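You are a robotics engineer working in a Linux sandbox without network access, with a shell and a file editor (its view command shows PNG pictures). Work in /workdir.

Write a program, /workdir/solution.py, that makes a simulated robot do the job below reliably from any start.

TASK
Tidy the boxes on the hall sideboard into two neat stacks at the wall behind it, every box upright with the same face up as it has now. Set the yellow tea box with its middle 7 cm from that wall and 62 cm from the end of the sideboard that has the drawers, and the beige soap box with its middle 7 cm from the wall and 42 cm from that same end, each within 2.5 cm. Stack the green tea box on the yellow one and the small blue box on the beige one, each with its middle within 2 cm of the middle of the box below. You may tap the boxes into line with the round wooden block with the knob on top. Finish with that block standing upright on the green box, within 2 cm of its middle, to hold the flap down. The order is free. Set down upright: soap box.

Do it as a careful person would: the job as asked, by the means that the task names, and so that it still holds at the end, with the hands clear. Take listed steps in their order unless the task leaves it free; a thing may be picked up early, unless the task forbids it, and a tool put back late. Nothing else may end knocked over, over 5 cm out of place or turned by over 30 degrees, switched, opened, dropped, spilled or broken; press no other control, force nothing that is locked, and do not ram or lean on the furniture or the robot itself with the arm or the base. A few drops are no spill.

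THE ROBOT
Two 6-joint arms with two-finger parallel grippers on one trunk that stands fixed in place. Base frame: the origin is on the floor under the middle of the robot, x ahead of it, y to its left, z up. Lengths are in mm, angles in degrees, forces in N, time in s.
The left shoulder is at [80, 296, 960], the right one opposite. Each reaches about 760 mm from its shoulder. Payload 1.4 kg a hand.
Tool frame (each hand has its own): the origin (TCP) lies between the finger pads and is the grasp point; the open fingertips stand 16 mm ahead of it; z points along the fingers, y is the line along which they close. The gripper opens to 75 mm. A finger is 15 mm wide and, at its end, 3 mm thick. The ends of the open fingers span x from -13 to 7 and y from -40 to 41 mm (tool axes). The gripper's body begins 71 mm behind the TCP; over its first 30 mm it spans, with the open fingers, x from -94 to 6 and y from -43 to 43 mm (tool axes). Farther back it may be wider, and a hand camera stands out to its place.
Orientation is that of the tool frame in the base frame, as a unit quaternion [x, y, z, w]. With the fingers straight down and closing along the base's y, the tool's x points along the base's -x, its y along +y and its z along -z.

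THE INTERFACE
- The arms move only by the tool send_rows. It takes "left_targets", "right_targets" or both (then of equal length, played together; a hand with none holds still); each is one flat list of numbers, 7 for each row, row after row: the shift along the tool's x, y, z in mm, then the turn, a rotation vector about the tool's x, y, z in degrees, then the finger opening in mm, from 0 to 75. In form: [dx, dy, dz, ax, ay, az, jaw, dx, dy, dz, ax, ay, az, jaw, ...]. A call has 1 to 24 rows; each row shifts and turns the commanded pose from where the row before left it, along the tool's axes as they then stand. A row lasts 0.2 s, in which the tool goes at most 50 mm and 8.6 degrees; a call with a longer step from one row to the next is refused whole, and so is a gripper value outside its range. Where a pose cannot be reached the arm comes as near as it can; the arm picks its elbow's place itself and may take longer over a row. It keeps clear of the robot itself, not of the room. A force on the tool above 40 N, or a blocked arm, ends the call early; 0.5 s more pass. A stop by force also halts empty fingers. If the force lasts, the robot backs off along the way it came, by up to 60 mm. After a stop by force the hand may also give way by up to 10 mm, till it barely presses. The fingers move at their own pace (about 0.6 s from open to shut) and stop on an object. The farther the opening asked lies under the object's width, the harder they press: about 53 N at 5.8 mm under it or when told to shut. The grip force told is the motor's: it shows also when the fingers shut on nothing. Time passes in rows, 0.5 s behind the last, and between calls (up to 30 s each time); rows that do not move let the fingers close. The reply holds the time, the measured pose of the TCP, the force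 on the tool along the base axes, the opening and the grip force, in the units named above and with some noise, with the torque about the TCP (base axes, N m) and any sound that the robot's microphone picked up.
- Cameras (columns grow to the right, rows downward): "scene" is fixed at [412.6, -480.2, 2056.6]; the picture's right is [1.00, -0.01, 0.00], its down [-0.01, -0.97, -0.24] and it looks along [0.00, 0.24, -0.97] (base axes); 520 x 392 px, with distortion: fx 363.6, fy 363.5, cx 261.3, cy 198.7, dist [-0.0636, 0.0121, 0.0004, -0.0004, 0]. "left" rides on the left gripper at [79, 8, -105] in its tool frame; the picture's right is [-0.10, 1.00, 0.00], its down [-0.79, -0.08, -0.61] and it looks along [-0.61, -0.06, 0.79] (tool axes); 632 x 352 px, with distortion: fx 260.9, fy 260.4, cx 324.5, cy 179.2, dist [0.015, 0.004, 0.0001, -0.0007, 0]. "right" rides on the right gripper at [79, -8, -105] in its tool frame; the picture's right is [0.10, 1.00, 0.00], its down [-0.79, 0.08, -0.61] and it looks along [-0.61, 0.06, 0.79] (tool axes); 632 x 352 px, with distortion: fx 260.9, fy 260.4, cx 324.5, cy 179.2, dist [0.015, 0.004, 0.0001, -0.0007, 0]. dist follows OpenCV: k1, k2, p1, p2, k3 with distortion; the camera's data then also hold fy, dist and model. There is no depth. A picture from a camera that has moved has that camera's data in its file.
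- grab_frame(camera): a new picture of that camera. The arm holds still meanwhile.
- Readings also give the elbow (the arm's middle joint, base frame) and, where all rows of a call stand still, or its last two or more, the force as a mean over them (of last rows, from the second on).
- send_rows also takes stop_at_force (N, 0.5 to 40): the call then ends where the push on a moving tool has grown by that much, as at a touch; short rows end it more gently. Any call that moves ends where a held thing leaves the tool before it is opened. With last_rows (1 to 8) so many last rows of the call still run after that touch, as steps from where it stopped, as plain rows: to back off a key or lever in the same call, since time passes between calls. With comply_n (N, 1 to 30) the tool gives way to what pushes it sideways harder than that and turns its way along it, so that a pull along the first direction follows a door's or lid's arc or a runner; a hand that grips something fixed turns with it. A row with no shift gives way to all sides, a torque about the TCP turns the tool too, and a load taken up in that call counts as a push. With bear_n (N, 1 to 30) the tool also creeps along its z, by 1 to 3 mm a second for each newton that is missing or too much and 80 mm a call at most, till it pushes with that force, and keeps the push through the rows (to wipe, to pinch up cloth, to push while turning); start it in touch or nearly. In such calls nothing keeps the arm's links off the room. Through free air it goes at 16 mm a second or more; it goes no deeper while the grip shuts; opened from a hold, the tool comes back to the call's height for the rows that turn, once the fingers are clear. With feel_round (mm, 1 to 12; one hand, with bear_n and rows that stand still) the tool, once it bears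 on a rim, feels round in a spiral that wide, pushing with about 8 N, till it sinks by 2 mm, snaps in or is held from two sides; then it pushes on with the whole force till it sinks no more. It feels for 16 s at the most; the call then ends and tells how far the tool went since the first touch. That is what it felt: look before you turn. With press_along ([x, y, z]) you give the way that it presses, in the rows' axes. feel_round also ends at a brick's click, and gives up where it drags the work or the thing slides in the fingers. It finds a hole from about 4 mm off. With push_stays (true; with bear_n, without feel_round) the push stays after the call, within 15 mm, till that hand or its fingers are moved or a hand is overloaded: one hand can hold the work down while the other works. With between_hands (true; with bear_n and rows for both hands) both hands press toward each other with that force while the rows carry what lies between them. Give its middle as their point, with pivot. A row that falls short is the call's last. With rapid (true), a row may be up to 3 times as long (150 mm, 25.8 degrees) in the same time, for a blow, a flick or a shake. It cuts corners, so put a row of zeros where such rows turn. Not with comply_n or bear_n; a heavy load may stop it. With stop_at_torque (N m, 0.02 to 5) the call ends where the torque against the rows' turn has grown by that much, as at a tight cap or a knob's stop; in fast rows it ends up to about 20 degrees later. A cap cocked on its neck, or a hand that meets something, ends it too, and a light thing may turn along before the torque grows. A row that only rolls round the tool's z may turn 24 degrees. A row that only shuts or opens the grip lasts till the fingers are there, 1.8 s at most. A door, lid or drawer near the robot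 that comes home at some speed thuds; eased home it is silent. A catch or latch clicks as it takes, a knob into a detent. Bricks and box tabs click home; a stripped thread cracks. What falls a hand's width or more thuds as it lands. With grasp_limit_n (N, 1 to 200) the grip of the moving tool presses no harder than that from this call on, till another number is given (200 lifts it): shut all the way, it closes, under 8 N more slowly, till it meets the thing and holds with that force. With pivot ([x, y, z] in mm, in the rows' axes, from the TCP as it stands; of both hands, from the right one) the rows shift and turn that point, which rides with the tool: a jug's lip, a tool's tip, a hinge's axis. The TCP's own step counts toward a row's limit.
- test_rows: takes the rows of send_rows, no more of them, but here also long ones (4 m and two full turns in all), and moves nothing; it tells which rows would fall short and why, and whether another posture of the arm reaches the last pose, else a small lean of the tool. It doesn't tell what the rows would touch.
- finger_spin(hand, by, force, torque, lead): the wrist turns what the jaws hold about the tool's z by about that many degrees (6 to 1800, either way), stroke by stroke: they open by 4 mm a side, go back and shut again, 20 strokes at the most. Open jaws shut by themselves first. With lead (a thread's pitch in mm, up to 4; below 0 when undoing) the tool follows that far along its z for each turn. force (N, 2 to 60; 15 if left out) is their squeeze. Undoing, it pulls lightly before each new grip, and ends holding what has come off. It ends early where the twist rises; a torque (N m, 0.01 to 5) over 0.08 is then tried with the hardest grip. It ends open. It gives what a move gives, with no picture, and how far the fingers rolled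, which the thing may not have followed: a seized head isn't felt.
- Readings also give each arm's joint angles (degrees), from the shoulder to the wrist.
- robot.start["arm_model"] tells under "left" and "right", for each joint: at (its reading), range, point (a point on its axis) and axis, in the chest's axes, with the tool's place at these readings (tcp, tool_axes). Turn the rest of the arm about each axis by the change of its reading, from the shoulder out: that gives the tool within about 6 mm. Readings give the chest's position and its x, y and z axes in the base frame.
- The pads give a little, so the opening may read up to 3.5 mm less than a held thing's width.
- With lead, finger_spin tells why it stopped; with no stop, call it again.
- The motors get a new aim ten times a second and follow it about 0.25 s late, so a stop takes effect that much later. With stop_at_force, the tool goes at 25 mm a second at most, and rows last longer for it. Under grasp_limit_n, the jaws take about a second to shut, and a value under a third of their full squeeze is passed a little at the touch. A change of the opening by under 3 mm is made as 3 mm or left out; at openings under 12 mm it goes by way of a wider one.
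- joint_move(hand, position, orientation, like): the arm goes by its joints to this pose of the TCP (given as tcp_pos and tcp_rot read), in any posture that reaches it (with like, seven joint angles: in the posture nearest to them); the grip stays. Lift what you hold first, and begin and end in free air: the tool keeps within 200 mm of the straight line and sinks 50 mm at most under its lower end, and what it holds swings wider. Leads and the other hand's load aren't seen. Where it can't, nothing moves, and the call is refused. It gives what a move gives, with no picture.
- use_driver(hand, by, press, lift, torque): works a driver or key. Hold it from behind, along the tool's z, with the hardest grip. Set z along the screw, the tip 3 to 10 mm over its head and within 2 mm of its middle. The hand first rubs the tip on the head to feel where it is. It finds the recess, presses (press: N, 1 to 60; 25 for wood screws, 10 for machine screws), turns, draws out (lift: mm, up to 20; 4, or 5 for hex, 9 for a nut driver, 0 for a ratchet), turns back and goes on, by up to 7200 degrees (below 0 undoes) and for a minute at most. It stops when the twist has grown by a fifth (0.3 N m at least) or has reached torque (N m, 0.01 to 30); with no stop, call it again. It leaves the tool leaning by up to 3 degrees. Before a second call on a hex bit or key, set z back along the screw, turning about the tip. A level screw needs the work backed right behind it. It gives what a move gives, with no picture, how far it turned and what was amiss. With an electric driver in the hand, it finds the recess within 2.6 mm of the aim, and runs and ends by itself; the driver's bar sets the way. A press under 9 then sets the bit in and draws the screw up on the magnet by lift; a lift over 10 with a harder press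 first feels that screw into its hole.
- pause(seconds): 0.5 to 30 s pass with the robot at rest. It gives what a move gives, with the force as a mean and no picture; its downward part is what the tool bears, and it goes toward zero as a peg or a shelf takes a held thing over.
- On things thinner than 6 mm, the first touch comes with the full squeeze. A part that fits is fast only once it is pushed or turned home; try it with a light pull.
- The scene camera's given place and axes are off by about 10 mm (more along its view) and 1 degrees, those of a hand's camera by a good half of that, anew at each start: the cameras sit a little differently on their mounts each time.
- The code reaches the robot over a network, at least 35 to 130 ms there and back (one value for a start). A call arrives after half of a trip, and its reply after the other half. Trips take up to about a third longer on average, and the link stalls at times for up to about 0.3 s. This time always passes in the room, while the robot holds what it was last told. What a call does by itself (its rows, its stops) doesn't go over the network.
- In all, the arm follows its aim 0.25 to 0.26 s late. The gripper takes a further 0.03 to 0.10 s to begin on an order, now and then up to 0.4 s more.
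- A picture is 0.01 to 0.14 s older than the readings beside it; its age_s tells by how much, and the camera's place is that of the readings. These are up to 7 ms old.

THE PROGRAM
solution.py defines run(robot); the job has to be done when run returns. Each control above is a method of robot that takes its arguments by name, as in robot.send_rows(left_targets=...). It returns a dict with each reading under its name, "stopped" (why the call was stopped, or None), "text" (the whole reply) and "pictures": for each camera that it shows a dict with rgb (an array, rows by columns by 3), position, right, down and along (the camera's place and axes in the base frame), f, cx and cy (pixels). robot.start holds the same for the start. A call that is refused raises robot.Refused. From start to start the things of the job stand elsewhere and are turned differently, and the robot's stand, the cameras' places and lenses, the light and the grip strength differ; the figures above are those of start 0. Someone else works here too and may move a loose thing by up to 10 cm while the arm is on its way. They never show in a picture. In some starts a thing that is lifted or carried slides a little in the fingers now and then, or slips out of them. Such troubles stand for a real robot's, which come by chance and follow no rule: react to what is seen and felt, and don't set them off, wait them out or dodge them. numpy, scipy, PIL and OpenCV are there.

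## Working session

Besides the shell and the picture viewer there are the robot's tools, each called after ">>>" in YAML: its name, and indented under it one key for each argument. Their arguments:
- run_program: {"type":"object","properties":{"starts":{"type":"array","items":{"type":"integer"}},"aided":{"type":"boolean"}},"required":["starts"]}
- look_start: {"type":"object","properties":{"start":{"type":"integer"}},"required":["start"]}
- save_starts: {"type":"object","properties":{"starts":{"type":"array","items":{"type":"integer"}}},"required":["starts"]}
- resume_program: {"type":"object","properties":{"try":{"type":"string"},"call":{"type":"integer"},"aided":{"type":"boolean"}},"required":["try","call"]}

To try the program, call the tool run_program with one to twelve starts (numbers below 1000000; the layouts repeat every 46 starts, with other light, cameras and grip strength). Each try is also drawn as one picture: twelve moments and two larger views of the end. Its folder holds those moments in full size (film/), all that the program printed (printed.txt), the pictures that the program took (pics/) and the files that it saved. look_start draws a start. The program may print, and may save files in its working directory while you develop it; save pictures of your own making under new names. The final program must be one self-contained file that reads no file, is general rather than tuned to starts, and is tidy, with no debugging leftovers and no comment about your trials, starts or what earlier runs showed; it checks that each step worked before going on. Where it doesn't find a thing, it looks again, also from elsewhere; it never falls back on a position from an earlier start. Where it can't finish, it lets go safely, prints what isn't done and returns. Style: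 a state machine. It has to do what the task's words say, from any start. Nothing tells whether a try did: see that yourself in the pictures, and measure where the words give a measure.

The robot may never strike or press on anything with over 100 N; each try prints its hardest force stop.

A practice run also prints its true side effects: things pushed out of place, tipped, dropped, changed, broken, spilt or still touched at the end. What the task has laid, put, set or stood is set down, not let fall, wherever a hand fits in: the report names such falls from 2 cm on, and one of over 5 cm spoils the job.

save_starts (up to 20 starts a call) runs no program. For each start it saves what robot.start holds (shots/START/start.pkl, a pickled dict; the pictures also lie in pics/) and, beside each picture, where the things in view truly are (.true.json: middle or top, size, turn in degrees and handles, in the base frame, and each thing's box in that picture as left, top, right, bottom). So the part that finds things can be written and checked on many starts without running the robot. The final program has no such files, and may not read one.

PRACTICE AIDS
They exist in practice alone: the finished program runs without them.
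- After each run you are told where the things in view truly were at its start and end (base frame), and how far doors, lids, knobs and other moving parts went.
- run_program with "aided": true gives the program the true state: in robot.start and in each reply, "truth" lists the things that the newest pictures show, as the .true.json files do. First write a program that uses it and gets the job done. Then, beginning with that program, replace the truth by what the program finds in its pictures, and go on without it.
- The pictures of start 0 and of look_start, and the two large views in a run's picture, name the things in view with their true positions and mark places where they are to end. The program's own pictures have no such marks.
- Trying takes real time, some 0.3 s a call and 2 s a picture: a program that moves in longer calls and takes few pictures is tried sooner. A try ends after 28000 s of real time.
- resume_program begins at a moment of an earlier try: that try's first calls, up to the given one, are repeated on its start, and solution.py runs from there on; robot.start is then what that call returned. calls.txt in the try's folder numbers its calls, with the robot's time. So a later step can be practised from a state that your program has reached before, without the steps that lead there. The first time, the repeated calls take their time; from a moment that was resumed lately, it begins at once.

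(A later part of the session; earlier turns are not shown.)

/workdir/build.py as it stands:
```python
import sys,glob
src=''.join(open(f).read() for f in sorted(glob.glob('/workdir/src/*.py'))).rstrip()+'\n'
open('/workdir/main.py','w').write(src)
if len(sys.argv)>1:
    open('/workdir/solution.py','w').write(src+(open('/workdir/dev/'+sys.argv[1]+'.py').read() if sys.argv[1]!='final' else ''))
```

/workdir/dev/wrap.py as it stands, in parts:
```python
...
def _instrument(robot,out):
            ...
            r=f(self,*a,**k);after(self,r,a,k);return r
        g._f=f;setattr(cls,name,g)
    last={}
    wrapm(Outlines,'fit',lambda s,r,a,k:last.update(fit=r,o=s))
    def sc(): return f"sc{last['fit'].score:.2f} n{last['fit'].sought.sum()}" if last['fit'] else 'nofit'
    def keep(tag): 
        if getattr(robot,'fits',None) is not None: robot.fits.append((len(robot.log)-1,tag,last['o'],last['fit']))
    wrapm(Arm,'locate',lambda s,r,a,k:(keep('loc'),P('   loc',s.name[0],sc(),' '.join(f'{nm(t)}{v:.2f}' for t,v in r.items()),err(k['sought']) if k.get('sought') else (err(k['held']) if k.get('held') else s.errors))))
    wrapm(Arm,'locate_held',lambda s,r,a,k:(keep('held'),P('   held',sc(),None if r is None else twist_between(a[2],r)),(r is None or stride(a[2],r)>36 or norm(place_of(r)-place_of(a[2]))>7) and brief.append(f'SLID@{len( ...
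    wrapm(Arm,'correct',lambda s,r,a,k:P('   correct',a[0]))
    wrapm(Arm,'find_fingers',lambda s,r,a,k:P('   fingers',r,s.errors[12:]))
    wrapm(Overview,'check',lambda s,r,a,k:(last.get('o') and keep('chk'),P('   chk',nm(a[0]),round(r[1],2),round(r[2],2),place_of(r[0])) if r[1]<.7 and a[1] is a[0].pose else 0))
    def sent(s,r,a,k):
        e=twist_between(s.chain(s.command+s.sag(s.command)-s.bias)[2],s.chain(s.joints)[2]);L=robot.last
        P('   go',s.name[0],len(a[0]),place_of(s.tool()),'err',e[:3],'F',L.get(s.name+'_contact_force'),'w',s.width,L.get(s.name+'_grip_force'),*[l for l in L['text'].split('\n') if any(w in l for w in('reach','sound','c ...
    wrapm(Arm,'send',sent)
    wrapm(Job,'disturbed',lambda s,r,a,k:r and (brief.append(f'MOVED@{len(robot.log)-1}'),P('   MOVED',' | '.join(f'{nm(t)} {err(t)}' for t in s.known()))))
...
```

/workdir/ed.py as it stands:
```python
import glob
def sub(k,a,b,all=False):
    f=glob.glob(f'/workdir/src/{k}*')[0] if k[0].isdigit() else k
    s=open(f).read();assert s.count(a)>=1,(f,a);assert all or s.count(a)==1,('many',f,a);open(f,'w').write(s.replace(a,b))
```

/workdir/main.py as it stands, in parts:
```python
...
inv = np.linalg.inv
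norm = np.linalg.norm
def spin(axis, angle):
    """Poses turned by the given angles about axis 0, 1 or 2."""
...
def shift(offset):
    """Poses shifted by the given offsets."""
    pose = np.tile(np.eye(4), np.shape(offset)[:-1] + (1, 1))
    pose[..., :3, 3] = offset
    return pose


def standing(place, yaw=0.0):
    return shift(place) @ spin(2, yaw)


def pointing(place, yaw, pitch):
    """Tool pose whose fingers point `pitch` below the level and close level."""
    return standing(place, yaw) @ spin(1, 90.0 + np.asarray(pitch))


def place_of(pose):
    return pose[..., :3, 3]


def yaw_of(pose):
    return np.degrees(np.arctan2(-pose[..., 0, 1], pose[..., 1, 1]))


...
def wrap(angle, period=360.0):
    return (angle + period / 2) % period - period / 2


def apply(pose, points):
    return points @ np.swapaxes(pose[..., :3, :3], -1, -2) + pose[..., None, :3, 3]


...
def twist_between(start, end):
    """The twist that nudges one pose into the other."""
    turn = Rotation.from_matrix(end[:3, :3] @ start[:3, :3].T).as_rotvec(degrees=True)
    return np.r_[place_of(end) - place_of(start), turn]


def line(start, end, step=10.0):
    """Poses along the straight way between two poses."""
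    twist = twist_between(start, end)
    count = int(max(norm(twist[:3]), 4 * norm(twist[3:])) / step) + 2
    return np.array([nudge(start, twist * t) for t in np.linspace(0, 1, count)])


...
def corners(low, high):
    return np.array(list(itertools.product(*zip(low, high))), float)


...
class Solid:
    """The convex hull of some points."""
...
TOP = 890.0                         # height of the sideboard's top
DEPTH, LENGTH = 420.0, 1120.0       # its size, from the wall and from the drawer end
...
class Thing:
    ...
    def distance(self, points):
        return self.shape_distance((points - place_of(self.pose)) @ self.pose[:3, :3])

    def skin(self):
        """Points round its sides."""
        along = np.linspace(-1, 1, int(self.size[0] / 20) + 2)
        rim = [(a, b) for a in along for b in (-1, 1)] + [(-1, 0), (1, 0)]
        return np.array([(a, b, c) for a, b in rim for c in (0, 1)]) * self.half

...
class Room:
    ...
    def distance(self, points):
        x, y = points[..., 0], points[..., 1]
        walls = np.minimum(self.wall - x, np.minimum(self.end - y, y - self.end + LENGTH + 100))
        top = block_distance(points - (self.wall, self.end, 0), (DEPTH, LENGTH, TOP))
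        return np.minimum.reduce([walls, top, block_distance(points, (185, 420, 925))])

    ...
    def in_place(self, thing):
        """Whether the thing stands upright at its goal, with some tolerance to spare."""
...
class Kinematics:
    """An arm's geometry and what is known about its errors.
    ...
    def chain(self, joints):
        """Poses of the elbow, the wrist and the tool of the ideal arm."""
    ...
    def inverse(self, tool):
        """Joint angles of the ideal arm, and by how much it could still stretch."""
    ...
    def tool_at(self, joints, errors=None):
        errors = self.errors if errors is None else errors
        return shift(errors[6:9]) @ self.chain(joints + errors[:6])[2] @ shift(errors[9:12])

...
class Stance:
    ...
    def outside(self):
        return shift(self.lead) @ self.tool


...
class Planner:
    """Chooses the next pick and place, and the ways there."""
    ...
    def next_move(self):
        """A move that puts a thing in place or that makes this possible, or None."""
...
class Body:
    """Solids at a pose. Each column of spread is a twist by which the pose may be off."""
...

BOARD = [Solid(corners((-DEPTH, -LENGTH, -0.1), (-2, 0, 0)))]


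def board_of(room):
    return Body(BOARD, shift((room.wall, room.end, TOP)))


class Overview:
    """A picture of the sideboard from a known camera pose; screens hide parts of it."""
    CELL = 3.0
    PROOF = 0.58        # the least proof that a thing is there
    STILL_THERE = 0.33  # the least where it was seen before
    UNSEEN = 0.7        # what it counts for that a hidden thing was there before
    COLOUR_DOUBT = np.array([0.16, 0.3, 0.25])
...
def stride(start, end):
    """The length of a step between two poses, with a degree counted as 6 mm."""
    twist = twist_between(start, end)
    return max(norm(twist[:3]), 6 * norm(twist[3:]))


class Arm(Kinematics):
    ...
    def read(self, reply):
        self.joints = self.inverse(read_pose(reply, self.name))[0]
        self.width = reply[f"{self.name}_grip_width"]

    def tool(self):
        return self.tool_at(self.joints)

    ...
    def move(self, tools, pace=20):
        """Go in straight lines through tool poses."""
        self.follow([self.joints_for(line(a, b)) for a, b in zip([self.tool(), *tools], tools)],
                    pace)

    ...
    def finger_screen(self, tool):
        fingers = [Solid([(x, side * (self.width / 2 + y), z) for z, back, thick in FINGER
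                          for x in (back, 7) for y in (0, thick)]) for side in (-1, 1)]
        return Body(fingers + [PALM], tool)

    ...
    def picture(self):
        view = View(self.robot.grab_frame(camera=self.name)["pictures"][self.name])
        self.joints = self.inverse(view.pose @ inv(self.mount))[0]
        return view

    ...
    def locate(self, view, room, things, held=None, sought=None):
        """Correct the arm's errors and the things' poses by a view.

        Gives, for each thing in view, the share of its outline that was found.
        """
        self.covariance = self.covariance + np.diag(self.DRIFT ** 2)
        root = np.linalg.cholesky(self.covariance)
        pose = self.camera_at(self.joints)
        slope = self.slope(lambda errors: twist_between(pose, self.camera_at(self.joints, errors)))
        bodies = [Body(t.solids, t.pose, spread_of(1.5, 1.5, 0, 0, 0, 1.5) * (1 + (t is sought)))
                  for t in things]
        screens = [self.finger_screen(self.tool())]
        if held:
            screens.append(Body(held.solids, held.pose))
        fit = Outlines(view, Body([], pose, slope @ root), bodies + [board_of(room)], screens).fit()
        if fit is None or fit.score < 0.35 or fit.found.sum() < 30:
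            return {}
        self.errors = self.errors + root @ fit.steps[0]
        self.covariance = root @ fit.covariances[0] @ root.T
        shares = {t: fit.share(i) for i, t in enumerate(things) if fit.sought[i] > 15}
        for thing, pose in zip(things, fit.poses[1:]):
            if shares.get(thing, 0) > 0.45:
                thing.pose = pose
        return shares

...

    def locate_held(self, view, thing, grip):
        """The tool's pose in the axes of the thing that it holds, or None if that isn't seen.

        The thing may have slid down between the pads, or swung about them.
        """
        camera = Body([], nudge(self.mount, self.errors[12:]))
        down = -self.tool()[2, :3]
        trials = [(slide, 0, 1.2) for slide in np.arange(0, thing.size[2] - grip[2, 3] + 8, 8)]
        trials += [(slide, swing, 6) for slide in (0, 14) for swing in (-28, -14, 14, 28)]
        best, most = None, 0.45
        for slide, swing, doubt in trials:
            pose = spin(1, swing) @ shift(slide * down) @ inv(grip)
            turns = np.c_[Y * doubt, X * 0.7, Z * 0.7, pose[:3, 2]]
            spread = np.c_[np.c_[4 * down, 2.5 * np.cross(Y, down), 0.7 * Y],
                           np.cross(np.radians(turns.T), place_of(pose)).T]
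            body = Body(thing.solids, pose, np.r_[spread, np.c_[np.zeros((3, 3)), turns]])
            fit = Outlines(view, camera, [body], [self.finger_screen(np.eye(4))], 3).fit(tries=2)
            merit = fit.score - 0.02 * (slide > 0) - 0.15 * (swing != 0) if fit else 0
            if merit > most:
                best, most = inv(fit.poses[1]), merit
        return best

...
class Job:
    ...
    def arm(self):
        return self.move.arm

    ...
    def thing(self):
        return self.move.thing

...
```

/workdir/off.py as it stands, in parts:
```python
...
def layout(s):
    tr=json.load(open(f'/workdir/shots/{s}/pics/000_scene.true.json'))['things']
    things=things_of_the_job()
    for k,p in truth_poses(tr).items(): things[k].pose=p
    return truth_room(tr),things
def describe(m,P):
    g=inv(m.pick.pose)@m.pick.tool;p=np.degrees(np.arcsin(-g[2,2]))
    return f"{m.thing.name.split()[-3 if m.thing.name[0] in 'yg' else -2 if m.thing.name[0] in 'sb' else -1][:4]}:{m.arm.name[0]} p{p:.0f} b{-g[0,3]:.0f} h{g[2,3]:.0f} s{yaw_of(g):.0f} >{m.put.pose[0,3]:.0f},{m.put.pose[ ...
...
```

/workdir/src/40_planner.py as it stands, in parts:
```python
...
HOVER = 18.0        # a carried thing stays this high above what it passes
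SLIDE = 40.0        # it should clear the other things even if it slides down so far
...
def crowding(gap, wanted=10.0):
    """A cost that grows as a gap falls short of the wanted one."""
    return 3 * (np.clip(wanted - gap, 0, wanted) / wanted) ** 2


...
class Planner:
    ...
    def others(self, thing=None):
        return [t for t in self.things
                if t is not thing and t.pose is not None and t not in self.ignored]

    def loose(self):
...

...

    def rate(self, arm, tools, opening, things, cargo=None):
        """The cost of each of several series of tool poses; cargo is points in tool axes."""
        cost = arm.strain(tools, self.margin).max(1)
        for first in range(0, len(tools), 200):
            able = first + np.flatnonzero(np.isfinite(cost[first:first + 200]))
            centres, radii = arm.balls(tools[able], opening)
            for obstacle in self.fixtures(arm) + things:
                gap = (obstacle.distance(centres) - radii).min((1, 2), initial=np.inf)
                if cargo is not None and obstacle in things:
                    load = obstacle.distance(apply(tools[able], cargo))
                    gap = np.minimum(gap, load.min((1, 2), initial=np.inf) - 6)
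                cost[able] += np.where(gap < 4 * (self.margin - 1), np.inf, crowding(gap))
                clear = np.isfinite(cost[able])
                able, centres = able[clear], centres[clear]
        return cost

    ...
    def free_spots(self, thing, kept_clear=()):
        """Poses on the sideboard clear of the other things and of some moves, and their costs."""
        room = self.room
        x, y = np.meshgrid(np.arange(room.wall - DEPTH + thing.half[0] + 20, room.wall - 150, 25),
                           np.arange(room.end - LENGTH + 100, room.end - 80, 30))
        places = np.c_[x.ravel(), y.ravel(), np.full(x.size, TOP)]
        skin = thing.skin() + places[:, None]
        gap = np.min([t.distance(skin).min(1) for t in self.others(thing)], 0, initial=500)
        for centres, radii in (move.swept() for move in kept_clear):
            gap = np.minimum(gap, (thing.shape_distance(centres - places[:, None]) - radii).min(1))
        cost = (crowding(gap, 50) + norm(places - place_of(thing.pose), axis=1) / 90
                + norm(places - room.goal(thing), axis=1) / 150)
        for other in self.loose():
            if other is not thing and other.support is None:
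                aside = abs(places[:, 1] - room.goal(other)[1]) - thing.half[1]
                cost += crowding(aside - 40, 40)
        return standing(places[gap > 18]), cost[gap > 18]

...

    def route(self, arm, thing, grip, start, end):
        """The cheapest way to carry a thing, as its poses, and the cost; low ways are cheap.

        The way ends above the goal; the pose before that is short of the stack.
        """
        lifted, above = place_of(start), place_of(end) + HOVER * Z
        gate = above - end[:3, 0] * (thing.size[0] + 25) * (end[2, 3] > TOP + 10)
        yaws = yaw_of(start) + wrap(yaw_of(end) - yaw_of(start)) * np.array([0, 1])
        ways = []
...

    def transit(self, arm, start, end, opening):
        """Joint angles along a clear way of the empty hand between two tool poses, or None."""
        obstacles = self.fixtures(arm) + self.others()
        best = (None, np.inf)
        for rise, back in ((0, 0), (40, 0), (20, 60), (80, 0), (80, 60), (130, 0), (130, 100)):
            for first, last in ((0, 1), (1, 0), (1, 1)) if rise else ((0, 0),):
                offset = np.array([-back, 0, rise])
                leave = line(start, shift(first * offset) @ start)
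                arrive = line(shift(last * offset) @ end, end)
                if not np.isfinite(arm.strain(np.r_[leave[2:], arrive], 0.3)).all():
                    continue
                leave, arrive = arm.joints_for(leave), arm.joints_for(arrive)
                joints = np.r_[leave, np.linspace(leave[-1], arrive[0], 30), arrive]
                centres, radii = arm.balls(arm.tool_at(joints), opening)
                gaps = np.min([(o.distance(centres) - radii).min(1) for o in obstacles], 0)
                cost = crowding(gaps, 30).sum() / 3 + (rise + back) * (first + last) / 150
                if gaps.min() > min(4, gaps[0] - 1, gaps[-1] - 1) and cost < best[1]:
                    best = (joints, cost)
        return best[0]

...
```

```bash
cd /workdir && python - <<'E'
from ed import sub
sub('40','''    def rate(self, arm, tools, opening, things, cargo=None):
        """The cost of each of several series of tool poses; cargo is points in tool axes."""''','''    def rate(self, arm, tools, opening, things):
        """The cost of each of several series of tool poses."""''')
sub('40','''                if cargo is not None and obstacle in things:
                    load = obstacle.distance(apply(tools[able], cargo))
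                    gap = np.minimum(gap, load.min((1, 2), initial=np.inf) - 6)
''','')
s=open('src/40_planner.py').read()
i=s.index('    def route(self');j=s.index('    def transit(self')
s=s[:i]+'''    def rate_load(self, thing, poses):
        """The cost of a thing passing through poses; it may start out close to another one."""
        skin, cost = apply(poses, thing.skin()), 0.0
        for other in self.others(thing):
            gaps = other.distance(skin).min(1)
            if gaps.min() < min(2 + 4 * self.margin, gaps[0] - 1):
                return np.inf
            cost += 0.3 * crowding(gaps - 6).sum()
            if other is not thing.support:
                cost += 0.5 * (other.distance(skin - SLIDE * Z).min(1) < 0).sum()
        return cost

    def route(self, arm, thing, grip, start, end):
        """The cheapest way to carry a thing, as its poses, and the cost; low ways are cheap.

        The way ends above the goal; the pose before that is short of the stack.
        """
        first = np.r_[place_of(start), yaw_of(start)]
        above = np.r_[place_of(end) + HOVER * Z, first[3] + wrap(yaw_of(end) - first[3])]
        gate = above - end[:, 0] * (thing.size[0] + 25) * (end[2, 3] > TOP + 10)
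        ways = []
        for height, dx, dy, bends, turns in itertools.product(
                (0, 75, 115, 145), (0, -50, 50, -100, 100, 150), (0, -70, 70),
                ((0.5, 0.5), (0, 1)), ((0, 0), (0.5, 0.5), (1, 1))):
            level = max(TOP + HOVER + height, first[2])
            vias = first + np.c_[bends, bends, bends, turns] * (gate - first) + (dx, dy, 0, 0)
            way = np.vstack([first, first, vias, gate, gate, above])
            way[1:5, 2] = level, level, level, max(level, gate[2])
            ways.append(way)
        ways = np.array(ways)
        legs = norm(np.diff(ways[..., :3], axis=1), axis=2)
        drop = (ways[:, 1:, 2] + ways[:, :-1, 2]) / 2 - TOP
        overhang = np.maximum(self.room.wall - DEPTH + thing.half[0] - ways[..., 0].min(1), 0)
        prices = (legs * (1 + (drop / 40) ** 2)).sum(1) / 300 + overhang / 10
        best = (None, np.inf)
        for i in np.argsort(prices.round(3), kind="stable"):
            if prices[i] > best[1]:
                break
            points = np.vstack([np.linspace(a, b, int(norm((b - a) * (1, 1, 1, 2)) / 14) + 2)
                                for a, b in zip(ways[i], ways[i, 1:])])
            poses = standing(points[:, :3], points[:, 3])
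            cost = prices[i] + self.rate_load(thing, poses)
            if cost < best[1]:
                cost += self.rate(arm, poses[None] @ grip, thing.waist, self.others(thing))[0]
            if cost < best[1]:
                best = (standing(ways[i, :, :3], ways[i, :, 3]), cost)
        return best

'''+s[j:]
open('src/40_planner.py','w').write(s)
sub('40','''        for other in self.loose():
            if other is not thing and other.support is None:
                aside''','''        between = np.linspace(place_of(thing.pose), places, 12) + 10 * Z
        cost += 4 * np.any([t.distance(between) < thing.half[1] / 2 for t in self.others(thing)],
                           (0, 1))
        for other in self.loose():
            if other is not thing and other.support is None:
                aside''')
E
python build.py; export OMP_NUM_THREADS=1; timeout 570 python off.py 0 2 4 5 8 10 12 15 17 18 20 21 > /tmp/o0.txt 2>&1 & timeout 570 python off.py 22 25 26 27 28 29 31 32 33 34 37 38 > /tmp/o1.txt 2>&1; wait; cat /tmp/o0.txt /tmp/o1.txt | sed 's/ b-*[0-9]* h[0-9]* s-*[0-9]*//g'
```

```text
 0 BAD n=13 69s  soap:r p36 >571,-10,0 z18 c16 | soap:r p33 >672,-10,0 z18 c9 | blue:r p18 >668,-10,0 z18 c8 | bloc:l p36 >404,110,0 z18 c9 | gree:r p54 >485,-100,0 z18 c5 | yell:r p42 >676,-210,0 z18 c2 | gree:r p36 >676,-210,0 z18 c5 | bloc:r p36 >404,110,30 z18 c6 | bloc:r p36 >404,110,30 z18 c6 | bloc:r p36 >404,110,30 z18 c6 | bloc:r p36 >404,110,30 z18 c6 | bloc:r p36 >404,110,30 z18 c6 | bloc:r p36 >404,110,30 z18 c6
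 2 BAD n=13 69s  blue:r p30 >383,-20,0 z18 c14 | soap:l p36 >676,40,0 z18 c8 | blue:l p21 >676,40,0 z18 c5 | bloc:l p36 >404,130,0 z18 c9 | gree:r p60 >460,-50,0 z18 c10 | yell:r p42 >676,-160,0 z18 c3 | gree:r p30 >676,-160,0 z18 c6 | bloc:r p36 >404,130,30 z18 c6 | bloc:r p36 >404,130,30 z18 c6 | bloc:r p36 >404,130,30 z18 c6 | bloc:r p36 >404,130,30 z18 c6 | bloc:r p36 >404,130,30 z18 c6 | bloc:r p36 >404,130,30 z18 c6
 4 BAD n=13 71s  blue:l p78 >408,230,0 z18 c9 | soap:l p42 >546,320,0 z18 c11 | soap:l p42 >676,140,0 z18 c4 | blue:l p27 >676,140,0 z18 c4 | gree:r p48 >460,50,0 z18 c10 | yell:r p36 >676,-60,0 z18 c3 | gree:r p30 >676,-60,0 z18 c9 | bloc:r p36 >379,140,45 z18 c6 | bloc:r p36 >379,140,45 z18 c6 | bloc:r p36 >379,140,45 z18 c6 | bloc:r p36 >379,140,45 z18 c6 | bloc:r p36 >379,140,45 z18 c6 | bloc:r p36 >379,140,45 z18 c6
 5 BAD n=13 64s  soap:l p48 >672,240,0 z18 c8 | blue:l p36 >483,360,0 z18 c5 | blue:l p30 >672,240,0 z18 c3 | bloc:l p36 >404,570,15 z18 c15 | gree:l p48 >460,150,0 z18 c7 | yell:l p36 >676,40,0 z18 c5 | gree:l p24 >676,40,0 z18 c7 | bloc:l p36 >404,570,15 z18 c7 | bloc:l p36 >404,570,15 z18 c7 | bloc:l p36 >404,570,15 z18 c7 | bloc:l p36 >404,570,15 z18 c7 | bloc:l p36 >404,570,15 z18 c7 | bloc:l p36 >404,570,15 z18 c7
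 8 BAD n=13 71s  blue:l p60 >408,350,0 z18 c10 | soap:l p36 >571,200,0 z18 c11 | soap:l p42 >676,140,0 z18 c3 | blue:l p27 >676,140,0 z18 c4 | bloc:l p36 >404,230,15 z18 c13 | gree:r p48 >460,50,0 z18 c6 | yell:r p36 >676,-60,0 z18 c3 | gree:r p24 >676,-60,0 z18 c6 | bloc:l p36 >404,170,0 z18 c7 | bloc:l p36 >404,170,0 z18 c6 | bloc:l p36 >404,170,0 z18 c6 | bloc:l p36 >404,170,0 z18 c6 | bloc:l p36 >404,170,0 z18 c6
10 BAD n=13 66s  blue:l p36 >533,300,0 z18 c8 | soap:l p36 >676,90,0 z18 c6 | blue:l p24 >676,90,0 z18 c5 | bloc:r p36 >404,-390,15 z18 c19 | gree:r p48 >460,0,0 z18 c6 | yell:r p36 >676,-110,0 z18 c3 | gree:r p30 >676,-110,0 z18 c6 | bloc:r p36 >404,-390,15 z18 c6 | bloc:r p36 >404,-390,15 z18 c6 | bloc:r p36 >404,-390,15 z18 c6 | bloc:r p36 >404,-390,15 z18 c6 | bloc:r p36 >404,-390,15 z18 c6 | bloc:r p36 >404,-390,15 z18 c6
12 BAD n=13 60s  blue:l p36 >383,310,0 z18 c10 | soap:l p42 >546,160,0 z18 c9 | soap:l p36 >676,40,0 z18 c7 | blue:l p21 >676,40,0 z18 c6 | gree:r p48 >410,70,0 z18 c13 | yell:r p42 >676,-160,0 z18 c3 | gree:r p30 >676,-160,0 z18 c11 | bloc:r p42 >429,-50,15 z18 c7 | bloc:r p36 >429,-50,15 z18 c5 | bloc:r p36 >429,-50,15 z18 c5 | bloc:r p36 >429,-50,15 z18 c5 | bloc:r p36 >429,-50,15 z18 c5 | bloc:r p36 >429,-50,15 z18 c5
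15 BAD n=13 69s  soap:l p42 >596,110,0 z18 c11 | soap:l p42 >676,140,0 z18 c4 | blue:l p66 >483,260,0 z18 c7 | blue:l p30 >676,140,0 z18 c4 | gree:r p48 >460,-280,0 z93 c19 | yell:r p36 >676,-60,0 z18 c3 | gree:r p24 >676,-60,0 z18 c7 | bloc:r p36 >379,110,45 z18 c6 | bloc:r p36 >379,110,45 z18 c6 | bloc:r p36 >379,110,45 z18 c6 | bloc:r p36 >379,110,45 z18 c6 | bloc:r p36 >379,110,45 z18 c6 | bloc:r p36 >379,110,45 z18 c6
22 BAD n=13 62s  soap:l p42 >596,240,0 z18 c11 | soap:l p42 >676,240,0 z18 c2 | blue:l p60 >458,330,0 z18 c6 | blue:l p30 >676,240,0 z18 c3 | gree:l p48 >460,240,0 z18 c9 | yell:l p36 >676,40,0 z18 c5 | gree:l p24 >676,40,0 z93 c12 | bloc:r p36 >429,90,15 z18 c8 | bloc:r p36 >429,90,15 z18 c6 | bloc:r p36 >429,90,15 z18 c6 | bloc:r p36 >429,90,15 z18 c6 | bloc:r p36 >429,90,15 z18 c6 | bloc:r p36 >429,90,15 z18 c6
25 BAD n=13 74s  gree:r p48 >460,-340,0 z93 c22 | bloc:r p42 >404,20,60 z18 c11 | soap:l p36 >676,140,0 z18 c5 | blue:l p60 >458,260,0 z18 c7 | blue:l p27 >676,140,0 z18 c4 | yell:r p36 >676,-60,0 z18 c4 | gree:r p24 >676,-60,0 z18 c7 | bloc:r p36 >404,20,30 z18 c5 | bloc:r p36 >404,20,30 z18 c5 | bloc:r p36 >404,20,30 z18 c5 | bloc:r p36 >404,20,30 z18 c5 | bloc:r p36 >404,20,30 z18 c5 | bloc:r p36 >404,20,30 z18 c5
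26 BAD n=13 74s  soap:l p36 >676,140,0 z18 c4 | blue:l p36 >458,230,0 z18 c6 | blue:l p27 >676,140,0 z18 c4 | gree:l p48 >435,230,0 z18 c15 | yell:r p36 >676,-60,0 z18 c4 | gree:l p60 >435,-10,0 z18 c13 | gree:r p21 >676,-60,0 z18 c7 | bloc:r p36 >379,110,45 z18 c6 | bloc:r p36 >379,110,45 z18 c6 | bloc:r p36 >379,110,45 z18 c6 | bloc:r p36 >379,110,45 z18 c6 | bloc:r p36 >379,110,45 z18 c6 | bloc:r p36 >379,110,45 z18 c6
27 BAD n=13 61s  soap:l p36 >596,40,0 z18 c13 | soap:l p36 >676,40,0 z18 c7 | blue:l p27 >672,40,0 z18 c8 | gree:r p48 >460,10,0 z18 c15 | yell:r p42 >676,-160,0 z18 c3 | bloc:r p42 >404,-290,-30 z18 c9 | gree:r p30 >676,-160,0 z18 c6 | bloc:r p36 >404,-290,-30 z18 c5 | bloc:r p36 >404,-290,-30 z18 c5 | bloc:r p36 >404,-290,-30 z18 c5 | bloc:r p36 >404,-290,-30 z18 c5 | bloc:r p36 >404,-290,-30 z18 c5 | bloc:r p36 >404,-290,-30 z18 c5
28 BAD n=13 68s  soap:l p36 >676,40,0 z18 c9 | blue:l p21 >672,40,0 z18 c9 | gree:r p42 >460,70,0 z18 c16 | yell:r p42 >676,-160,0 z18 c3 | bloc:r p42 >429,-260,30 z18 c9 | gree:r p30 >676,-160,0 z18 c6 | bloc:r p36 >429,-260,-15 z18 c5 | bloc:r p36 >429,-260,-15 z18 c5 | bloc:r p36 >429,-260,-15 z18 c5 | bloc:r p36 >429,-260,-15 z18 c5 | bloc:r p36 >429,-260,-15 z18 c5 | bloc:r p36 >429,-260,-15 z18 c5 | bloc:r p36 >429,-260,-15 z18 c5
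29 BAD n=13 61s  soap:l p48 >546,140,0 z18 c9 | soap:l p42 >676,140,0 z18 c3 | blue:l p60 >458,260,0 z18 c6 | blue:l p27 >676,140,0 z18 c4 | gree:l p48 >460,110,0 z18 c8 | yell:r p36 >676,-60,0 z18 c4 | bloc:r p42 >429,-160,45 z18 c9 | gree:r p24 >676,-60,0 z18 c7 | bloc:r p36 >429,-160,0 z18 c6 | bloc:r p36 >429,-160,0 z18 c6 | bloc:r p36 >429,-160,0 z18 c6 | bloc:r p36 >429,-160,0 z18 c6 | bloc:r p36 >429,-160,0 z18 c6
31 BAD n=13 62s  soap:l p36 >596,170,0 z18 c11 | soap:l p42 >676,140,0 z18 c3 | blue:l p66 >483,260,0 z18 c7 | blue:l p30 >676,140,0 z18 c4 | gree:l p48 >435,200,0 z18 c13 | yell:r p36 >676,-60,0 z18 c3 | gree:l p60 >435,-10,0 z18 c9 | gree:r p21 >676,-60,0 z18 c7 | bloc:r p36 >379,80,30 z18 c6 | bloc:r p36 >379,80,30 z18 c6 | bloc:r p36 >379,80,30 z18 c6 | bloc:r p36 >379,80,30 z18 c6 | bloc:r p36 >379,80,30 z18 c6
32 BAD n=13 74s  soap:l p36 >718,190,0 z18 c10 | blue:l p33 >508,280,0 z18 c10 | blue:l p24 >718,190,0 z18 c4 | gree:l p48 >485,100,0 z18 c11 | yell:r p27 >718,-10,0 z18 c13 | gree:r p12 >714,-10,0 z18 c9 | bloc:l p42 >454,70,-15 z18 c10 | bloc:r p36 >454,70,30 z18 c7 | bloc:r p36 >454,70,30 z18 c7 | bloc:r p36 >454,70,30 z18 c7 | bloc:r p36 >454,70,30 z18 c7 | bloc:r p36 >454,70,30 z18 c7 | bloc:r p36 >454,70,30 z18 c7
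```

```bash
cd /workdir && python - <<'E'
from ed import sub
sub('40','''        prices = (legs * (1 + (drop / 40) ** 2)).sum(1) / 300 + overhang / 10
''','''        prices = (legs * (1 + (drop / 40) ** 2)).sum(1) / 300 + overhang / 10
        prices -= prices.min()
''')
E
python build.py; export OMP_NUM_THREADS=1; timeout 570 python off.py 0 2 4 5 8 10 12 15 17 18 20 21 > /tmp/o0.txt 2>&1 & timeout 570 python off.py 22 25 26 27 28 29 31 32 33 34 37 38 > /tmp/o1.txt 2>&1; wait; cat /tmp/o0.txt /tmp/o1.txt | sed 's/ b-*[0-9]* h[0-9]* s-*[0-9]*//g; s/ z18//g; s/>[67][0-9][0-9],-*[0-9]*,-*[0-9]* //g; s/ | /|/g'
```

```text
 0 OK  n=8 21s  soap:r p36 >571,-10,0 c16|soap:r p33 c9|blue:r p24 c6|bloc:l p36 >404,110,0 c8|gree:r p54 >485,-100,0 c4|yell:r p42 c1|gree:r p36 c1|bloc:r p21 c4
 2 OK  n=8 19s  blue:r p30 >383,-20,0 c13|soap:l p36 c7|blue:l p21 c3|bloc:l p36 >404,130,0 c8|gree:r p60 >460,-50,0 c10|yell:r p42 c2|gree:r p33 c2|bloc:r p21 c4
 4 OK  n=8 15s  blue:l p78 >408,230,0 c9|soap:l p42 >546,320,0 c11|soap:l p42 c3|blue:l p30 c2|gree:r p48 >460,50,0 c9|yell:r p36 c2|gree:r p30 c5|bloc:r p18 c5
 5 OK  n=8 22s  soap:l p48 c7|blue:l p36 >483,360,0 c5|blue:l p33 c1|bloc:l p36 >404,570,15 c13|gree:l p48 >460,150,0 c6|yell:l p36 c4|gree:l p24 c3|bloc:l p18 c6
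 8 OK  n=10 31s  blue:l p60 >408,350,0 c9|soap:l p36 >571,200,0 c11|soap:l p42 c3|blue:l p30 c1|bloc:l p36 >404,230,15 c12|gree:r p48 >460,50,0 c6|yell:r p36 c2|gree:r p27 c2|bloc:l p36 >404,170,0 c6|bloc:r p21 c5
10 OK  n=8 27s  blue:l p36 >533,300,0 c8|soap:l p36 c5|blue:l p30 c2|bloc:r p36 >404,-420,15 c18|gree:r p48 >460,0,0 c5|yell:r p36 c2|gree:r p30 c2|bloc:r p21 c4
12 OK  n=9 20s  blue:l p36 >383,310,0 c9|soap:l p42 >546,160,0 c9|soap:l p36 c6|blue:l p21 c3|gree:r p48 >410,70,0 c12|yell:r p42 c2|gree:r p30 c6|bloc:r p42 >429,-50,15 c6|bloc:r p21 c4
15 OK  n=8 18s  soap:l p42 >596,110,0 c11|soap:l p42 c4|blue:l p66 >483,260,0 c7|blue:l p30 c1|gree:r p48 >460,-280,0 z93 c18|yell:r p36 c2|gree:r p27 c3|bloc:r p15 c5
17 OK  n=9 21s  blue:l p42 >383,280,0 c9|soap:l p42 >546,130,0 c9|soap:l p36 c6|blue:l p21 c3|bloc:l p36 >404,130,0 c8|gree:r p42 >460,-50,0 c6|yell:r p42 c2|gree:r p33 c2|bloc:r p21 c4
18 OK  n=8 15s  soap:l p48 >596,210,0 c6|soap:l p42 c2|blue:l p48 >458,360,0 c5|blue:l p33 c1|gree:l p54 >460,240,0 c9|yell:l p36 c3|gree:l p24 z93 c7|bloc:l p18 c5
20 OK  n=8 18s  soap:l p36 >596,170,0 c11|soap:l p42 c3|blue:l p60 >483,260,0 c7|blue:l p30 c1|gree:l p42 >460,200,0 z93 c17|yell:r p36 c2|gree:l p15 z93 c11|bloc:r p18 c4
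21 OK  n=10 30s  soap:l p36 >546,140,0 c13|soap:l p42 c3|blue:l p60 >508,230,0 c7|blue:l p30 c1|bloc:l p36 >404,260,30 c12|gree:r p48 >460,50,0 c5|yell:r p36 c2|gree:r p27 c2|bloc:l p36 >404,170,0 c7|bloc:r p21 c5
22 OK  n=8 16s  soap:l p42 >596,240,0 c11|soap:l p42 c2|blue:l p60 >458,330,0 c6|blue:l p33 c1|gree:l p48 >460,240,0 c8|yell:l p36 c4|gree:l p24 z93 c7|bloc:l p18 c5
25 OK  n=8 22s  gree:r p48 >460,-340,0 z93 c20|bloc:r p42 >404,20,60 c11|soap:l p42 c4|blue:l p60 >458,260,0 c6|blue:l p27 c1|yell:r p36 c2|gree:r p27 c3|bloc:r p21 c5
26 OK  n=7 16s  soap:l p36 c3|blue:l p36 >458,230,0 c6|blue:l p27 c1|gree:l p48 >435,230,0 c14|yell:r p36 c2|gree:l p15 z93 c13|bloc:r p18 c4
27 OK  n=8 17s  soap:l p36 >596,40,0 c13|soap:l p36 c6|blue:l p27 c5|gree:r p48 >460,10,0 c14|yell:r p42 c2|bloc:r p42 >404,-290,-30 c8|gree:r p33 c2|bloc:r p21 c4
28 OK  n=7 16s  soap:l p36 c9|blue:l p24 c7|gree:r p42 >460,70,0 c15|yell:r p42 c2|bloc:r p42 >429,-260,30 c9|gree:r p33 c2|bloc:r p24 c4
29 OK  n=9 18s  soap:l p48 >546,140,0 c8|soap:l p42 c3|blue:l p60 >458,260,0 c6|blue:l p27 c1|gree:l p48 >460,110,0 c7|yell:r p36 c2|bloc:r p42 >429,-160,45 c9|gree:r p27 c2|bloc:r p21 c5
31 OK  n=8 16s  soap:l p36 >596,170,0 c10|soap:l p42 c3|blue:l p66 >483,260,0 c7|blue:l p30 c1|gree:l p48 >435,200,0 c12|yell:r p36 c2|gree:l p15 z93 c11|bloc:r p15 c5
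32 OK  n=8 20s  soap:l p36 c7|blue:l p33 >508,280,0 c10|blue:l p24 c2|gree:l p48 >485,100,0 c11|yell:r p27 c12|gree:r p12 c5|bloc:l p42 >454,70,-15 c10|bloc:r p6 z93 c10
33 OK  n=7 16s  blue:l p36 >458,280,0 c7|soap:l p36 c6|blue:l p24 c2|gree:r p48 >460,40,0 z93 c12|yell:r p42 c2|gree:r p30 z93 c5|bloc:r p21 c4
34 OK  n=9 27s  yell:r p48 >585,-320,0 c5|gree:r p60 >435,-410,0 c8|bloc:r p42 >429,-260,30 c12|soap:l p36 c7|blue:r p30 >458,130,0 c5|blue:l p24 c2|yell:r p36 c5|gree:r p36 c5|bloc:r p24 c4
37 OK  n=9 24s  bloc:r p36 >379,20,30 c9|blue:l p36 >583,440,0 c10|soap:l p42 >571,230,0 c11|soap:l p42 c3|blue:l p30 c1|gree:l p36 >460,140,0 c10|yell:r p36 c2|gree:r p27 z93 c7|bloc:r p18 c4
38 OK  n=8 18s  soap:l p48 c6|blue:l p36 >433,210,0 c5|blue:l p33 c1|gree:r p42 >385,90,0 c10|yell:r p42 c1|bloc:r p42 >379,-180,-15 c8|gree:r p42 c2|bloc:r p27 c4
```

```bash
cd /workdir && sed -n '/def onward/,$p' src/40_planner.py && sed -n '/def look_at_load/,/# States/p' src/80_machine.py
```

```text
    def onward(self, move, grip):
        """The rest of a move for the grip as it truly is, else a way to a free spot, or None.

        The thing may lean a little if the hand cannot keep it upright.
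        """
        arm, thing = move.arm, move.thing
        leans = np.array([0, 3, -3, 6, -6])
        grips = Grips.at(thing, shift(place_of(grip)) @ spin(1, leans) @ shift(-place_of(grip)) @ grip)
        start = standing(place_of(thing.pose), yaw_of(thing.pose))
        secure = thing.size[2] - grip[2, 3] > 9
        spots, spot_cost = self.free_spots(thing)
        options = [(np.r_[spots, [shift((TOP - start[2, 3]) * Z) @ start]], np.r_[spot_cost, 8], False)]
        if not move.delivers:
            options.insert(0, (move.put.pose[None], np.zeros(1), False))
        elif thing.support is None or secure and self.room.in_place(thing.support):
            options.insert(0, (*self.goals(thing), True))
        for targets, target_cost, delivers in options:
            cost, put = self.stances(arm, thing, targets, grips, self.others(thing))
            cost += target_cost[:, None] + 0.4 * abs(leans)
            for best in np.argsort(cost, None)[:min(np.isfinite(cost).sum(), 10)]:
                p, g = np.unravel_index(best, cost.shape)
                way, price = self.route(arm, thing, grips.tools[g], start, put(p, g).pose)
                if way is not None:
                    return Move(arm, thing, move.pick, put(p, g), cost[p, g] + price, delivers, way)
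        return None
    def look_at_load(self):
        """Measure how the thing sits in the fingers, and where the hand and the others are."""
        arm, thing = self.arm, self.thing
        view = arm.picture()
        grip = arm.locate_held(view, thing, self.grip)
        if grip is not None:
            self.grip = grip
        thing.pose = arm.tool() @ inv(self.grip)
        overview = self.overview()
        self.disturbed(overview, but=thing)
        arm.locate(view, self.room, self.known(thing), held=thing)
        thing.pose = arm.tool() @ inv(self.grip)
        pose, proof, _ = overview.check(thing, thing.pose, self.known(thing))
        if proof > overview.PROOF:
            arm.correct((place_of(pose) - place_of(thing.pose)) * (0.4, 0.8, 0))
            thing.pose = arm.tool() @ inv(self.grip)

    # States
```

```bash
cd /workdir && python - <<'E'
from ed import sub
sub('40','''        The thing may lean a little if the hand cannot keep it upright.
''','''        The thing may lean a little if the hand cannot keep it upright. With too
        little of it left between the pads it is not taken along a high way.
''')
sub('40','''        secure = thing.size[2] - grip[2, 3] > 9
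''','''        safe = thing.face_height - grip[2, 3] > 9 or move.way[:, 2, 3].max() < TOP + 50
''')
sub('40','''        if not move.delivers:
            options.insert(0, (move.put.pose[None], np.zeros(1), False))
        elif thing.support is None or secure and self.room.in_place(thing.support):
''','''        if safe and not move.delivers:
            options.insert(0, (move.put.pose[None], np.zeros(1), False))
        elif safe and (thing.support is None or self.room.in_place(thing.support)):
''')
sub('20','''    def skin(self):
        """Points round its sides."""''','''    def lowest_grip(self, width):
        """The least height at which fingers so far apart can hold it."""
        return 0.0

    def skin(self):
        """Points round its sides."""''')
sub('20','''    def skin(self):
        return np.array(lathe''','''    def lowest_grip(self, width):
        return 72.0 if width < 45 else 0.0

    def skin(self):
        return np.array(lathe''')
sub('80','''        view = arm.picture()
        grip = arm.locate_held(view, thing, self.grip)
''','''        view = arm.picture()
        self.grip[2, 3] = max(self.grip[2, 3], thing.lowest_grip(arm.width))
        grip = arm.locate_held(view, self.room, thing, self.grip)
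''')
sub('60','''BOARD = [Solid(corners((-DEPTH, -LENGTH, -0.1), (-2, 0, 0)))]


def board_of(room):
    return Body(BOARD, shift((room.wall, room.end, TOP)))
''','''BOARD = [Solid(corners((-DEPTH, -LENGTH, -0.1), (-2, 0, 0)))]
CARCASS = [Solid(corners((5 - DEPTH, 5 - LENGTH, -TOP), (-5, -5, -3)))]


def board_of(room):
    """The outline of the sideboard's top."""
    return Body(BOARD, shift((room.wall, room.end, TOP)))


def carcass_of(room, frame=np.eye(4)):
    """The sideboard as a screen, which hides things from a camera below its top."""
    return Body(CARCASS, inv(frame) @ board_of(room).pose)
''')
sub('70','screens = [self.finger_screen(self.tool())]','screens = [self.finger_screen(self.tool()), carcass_of(room)]')
sub('70','def locate_held(self, view, thing, grip):','def locate_held(self, view, room, thing, grip):')
sub('70','''        down = -self.tool()[2, :3]
''','''        screens = [self.finger_screen(np.eye(4)), carcass_of(room, self.tool())]
        down = -self.tool()[2, :3]
''')
sub('70','[body], [self.finger_screen(np.eye(4))], 3)','[body], screens, 3)')
sub('dev/wrap.py',"twist_between(a[2],r)","twist_between(a[3],r)",True)
sub('dev/wrap.py',"stride(a[2],r)>36 or norm(place_of(r)-place_of(a[2]))>7","stride(a[3],r)>36 or norm(place_of(r)-place_of(a[3]))>7")
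E
python build.py; cat > mc.py <<'E'
"""planner Monte Carlo: arm errors, and a shove or a drop at a random move"""
from off import *
def clear(t,things,room,gap):
    sk=apply(t.pose,t.skin())
    return min(min(o.distance(sk).min(),t.distance(apply(o.pose,o.skin())).min()) for o in things if o is not t)>gap and t.pose[0,3]>room.wall-400 and sk[:,0].max()<room.wall-1
def run(seed):
    rng=np.random.default_rng(seed);s=seed%40
    room,things=layout(s);arms=[Kinematics(h,shift([79,8*k,-105])) for h,k in(('left',1),('right',-1))]
    for a in arms:
        a.errors[:6]=rng.normal(size=6)*[.7,.7,.7,3.5,1.5,1]
        q=a.inverse(pointing((450,-250*a.side,1000),0,60))[0];a.errors[6:9]=place_of(a.chain(q)[2])-place_of(a.tool_at(q))
    when=rng.integers(8);kind='drop' if rng.random()<.4 else 'shove';out=[];t0=time.time();state=None
    for k in range(16):
        if all(room.in_place(t) for t in things): break
        m=Planner(room,things,arms).next_move() or Planner(room,things,arms,margin=.5).next_move()
        if m is None: out.append('STUCK');break
        if k==when:
            loose=[t for t in things if not room.in_place(t)]
            for _ in range(200):
                t=m.thing if kind=='drop' or rng.random()<.5 else loose[rng.integers(len(loose))];old=t.pose
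                if kind=='drop':
                    W=np.concatenate([line(a,b) for a,b in zip(m.way,m.way[1:])]);p=W[rng.integers(len(W))]
                    t.pose=standing((*(place_of(p)[:2]+rng.normal(size=2)*15),TOP),yaw_of(p)+rng.normal()*12)
                else:
                    a=rng.uniform(0,6.3);t.pose=standing(place_of(old)+rng.uniform(50,100)*np.array([np.cos(a),np.sin(a),0]),yaw_of(old)+rng.normal()*10)
                if clear(t,things,room,0 if kind=='drop' else 5): break
                t.pose=old
            out.append(f'{kind.upper()} {t.name[:9]}');state=[t.pose.copy() for t in things];continue
        out.append(describe(m,Planner(room,things,arms,margin=.5)))
        m.thing.pose=shift(np.r_[rng.normal(size=2)*2.5,0])@m.put.pose@spin(2,rng.normal())
        for t in things: t.accepted=room.in_place(t)
        if Planner(room,things,arms).transit(m.arm,m.put.outside(),m.arm.tool_at(m.arm.home),m.thing.opening) is None: out.append('NOHOME')
    ok=all(room.in_place(t) for t in things)
    if not ok: pickle.dump((s,[a.errors for a in arms],[t.pose for t in things],state),open(f'/tmp/stuck{seed}.pkl','wb'))
    return f"{seed} L{s} {'OK ' if ok else 'BAD'} n={len(out)} {time.time()-t0:.0f}s  "+' | '.join(out)
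if __name__=='__main__':
    for seed in range(int(sys.argv[1]),int(sys.argv[2])): print(run(seed),flush=True)
E
export OMP_NUM_THREADS=1; (python mc.py 0 60 > /tmp/mc0.txt 2>&1 &) ; (python mc.py 60 120 > /tmp/mc1.txt 2>&1 &); sleep 570; cat /tmp/mc?.txt | cut -c1-24 | tr '\n' ';'
```

```text
0 L0 OK  n=8 30s  soap:l;1 L1 OK  n=10 39s  soap:;2 L2 OK  n=8 26s  soap:r;3 L3 OK  n=7 15s  soap:r;4 L4 OK  n=9 26s  blue:l;5 L5 OK  n=9 39s  soap:l;6 L6 OK  n=9 22s  blue:r;7 L7 OK  n=9 52s  blue:l;8 L8 OK  n=11 42s  blue:;9 L9 OK  n=9 26s  blue:l;10 L10 OK  n=9 31s  blue;11 L11 OK  n=10 23s  soa;12 L12 OK  n=8 20s  blue;13 L13 OK  n=10 28s  blu;14 L14 OK  n=10 25s  SHO;15 L15 OK  n=9 21s  blue;16 L16 OK  n=8 24s  soap;17 L17 OK  n=10 32s  blu;18 L18 OK  n=9 22s  soap;60 L20 OK  n=10 29s  soa;61 L21 OK  n=11 47s  soa;62 L22 OK  n=9 22s  soap;63 L23 OK  n=10 38s  blu;64 L24 OK  n=8 19s  blue;65 L25 OK  n=9 28s  blue;66 L26 OK  n=9 24s  soap;67 L27 OK  n=9 24s  soap;68 L28 OK  n=8 23s  SHOV;69 L29 OK  n=10 28s  soa;70 L30 OK  n=9 21s  soap;71 L31 OK  n=9 21s  soap;72 L32 OK  n=10 48s  SHO;73 L33 OK  n=7 19s  blue;74 L34 OK  n=8 32s  yell;75 L35 OK  n=7 17s  soap;76 L36 OK  n=8 15s  bloc;77 L37 OK  n=11 33s  blo;78 L38 OK  n=9 23s  soap;79 L39 OK  n=10 34s  soa;80 L0 OK  n=9 23s  soap:;
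```

```bash
cd /workdir && awk 'length>100 {print FILENAME": "FNR": "length}' src/*.py; sleep 575; cat /tmp/mc?.txt | wc -l; grep -h "BAD\|NOHOME" /tmp/mc?.txt | sed 's/ b-*[0-9]* h[0-9]* s-*[0-9]*//g; s/ z18//g; s/ | /|/g'
```

```text
src/20_world.py: 82: 101
src/30_kinematics.py: 89: 101
src/40_planner.py: 300: 104
src/40_planner.py: 305: 104
src/40_planner.py: 374: 103
src/40_planner.py: 378: 104
88
```

```bash
sleep 560; cat /tmp/mc?.txt | wc -l; grep -h "BAD\|NOHOME\|Error" /tmp/mc?.txt | sed 's/ b-*[0-9]* h[0-9]* s-*[0-9]*//g; s/ z18//g; s/ | /|/g'; cat /tmp/mc?.txt | grep -o "n=[0-9]*" | sort | uniq -c | tr '\n' ' '; cat /tmp/mc?.txt | grep -oE "z(93|133|163)" | sort | uniq -c
```

```text
120
     32 n=10       7 n=11       2 n=6       7 n=7      26 n=8      46 n=9      31 z93
```

```bash
cd /workdir && python build.py wrap && cp solution.py sol_018.py
```

```text
(no output)
```

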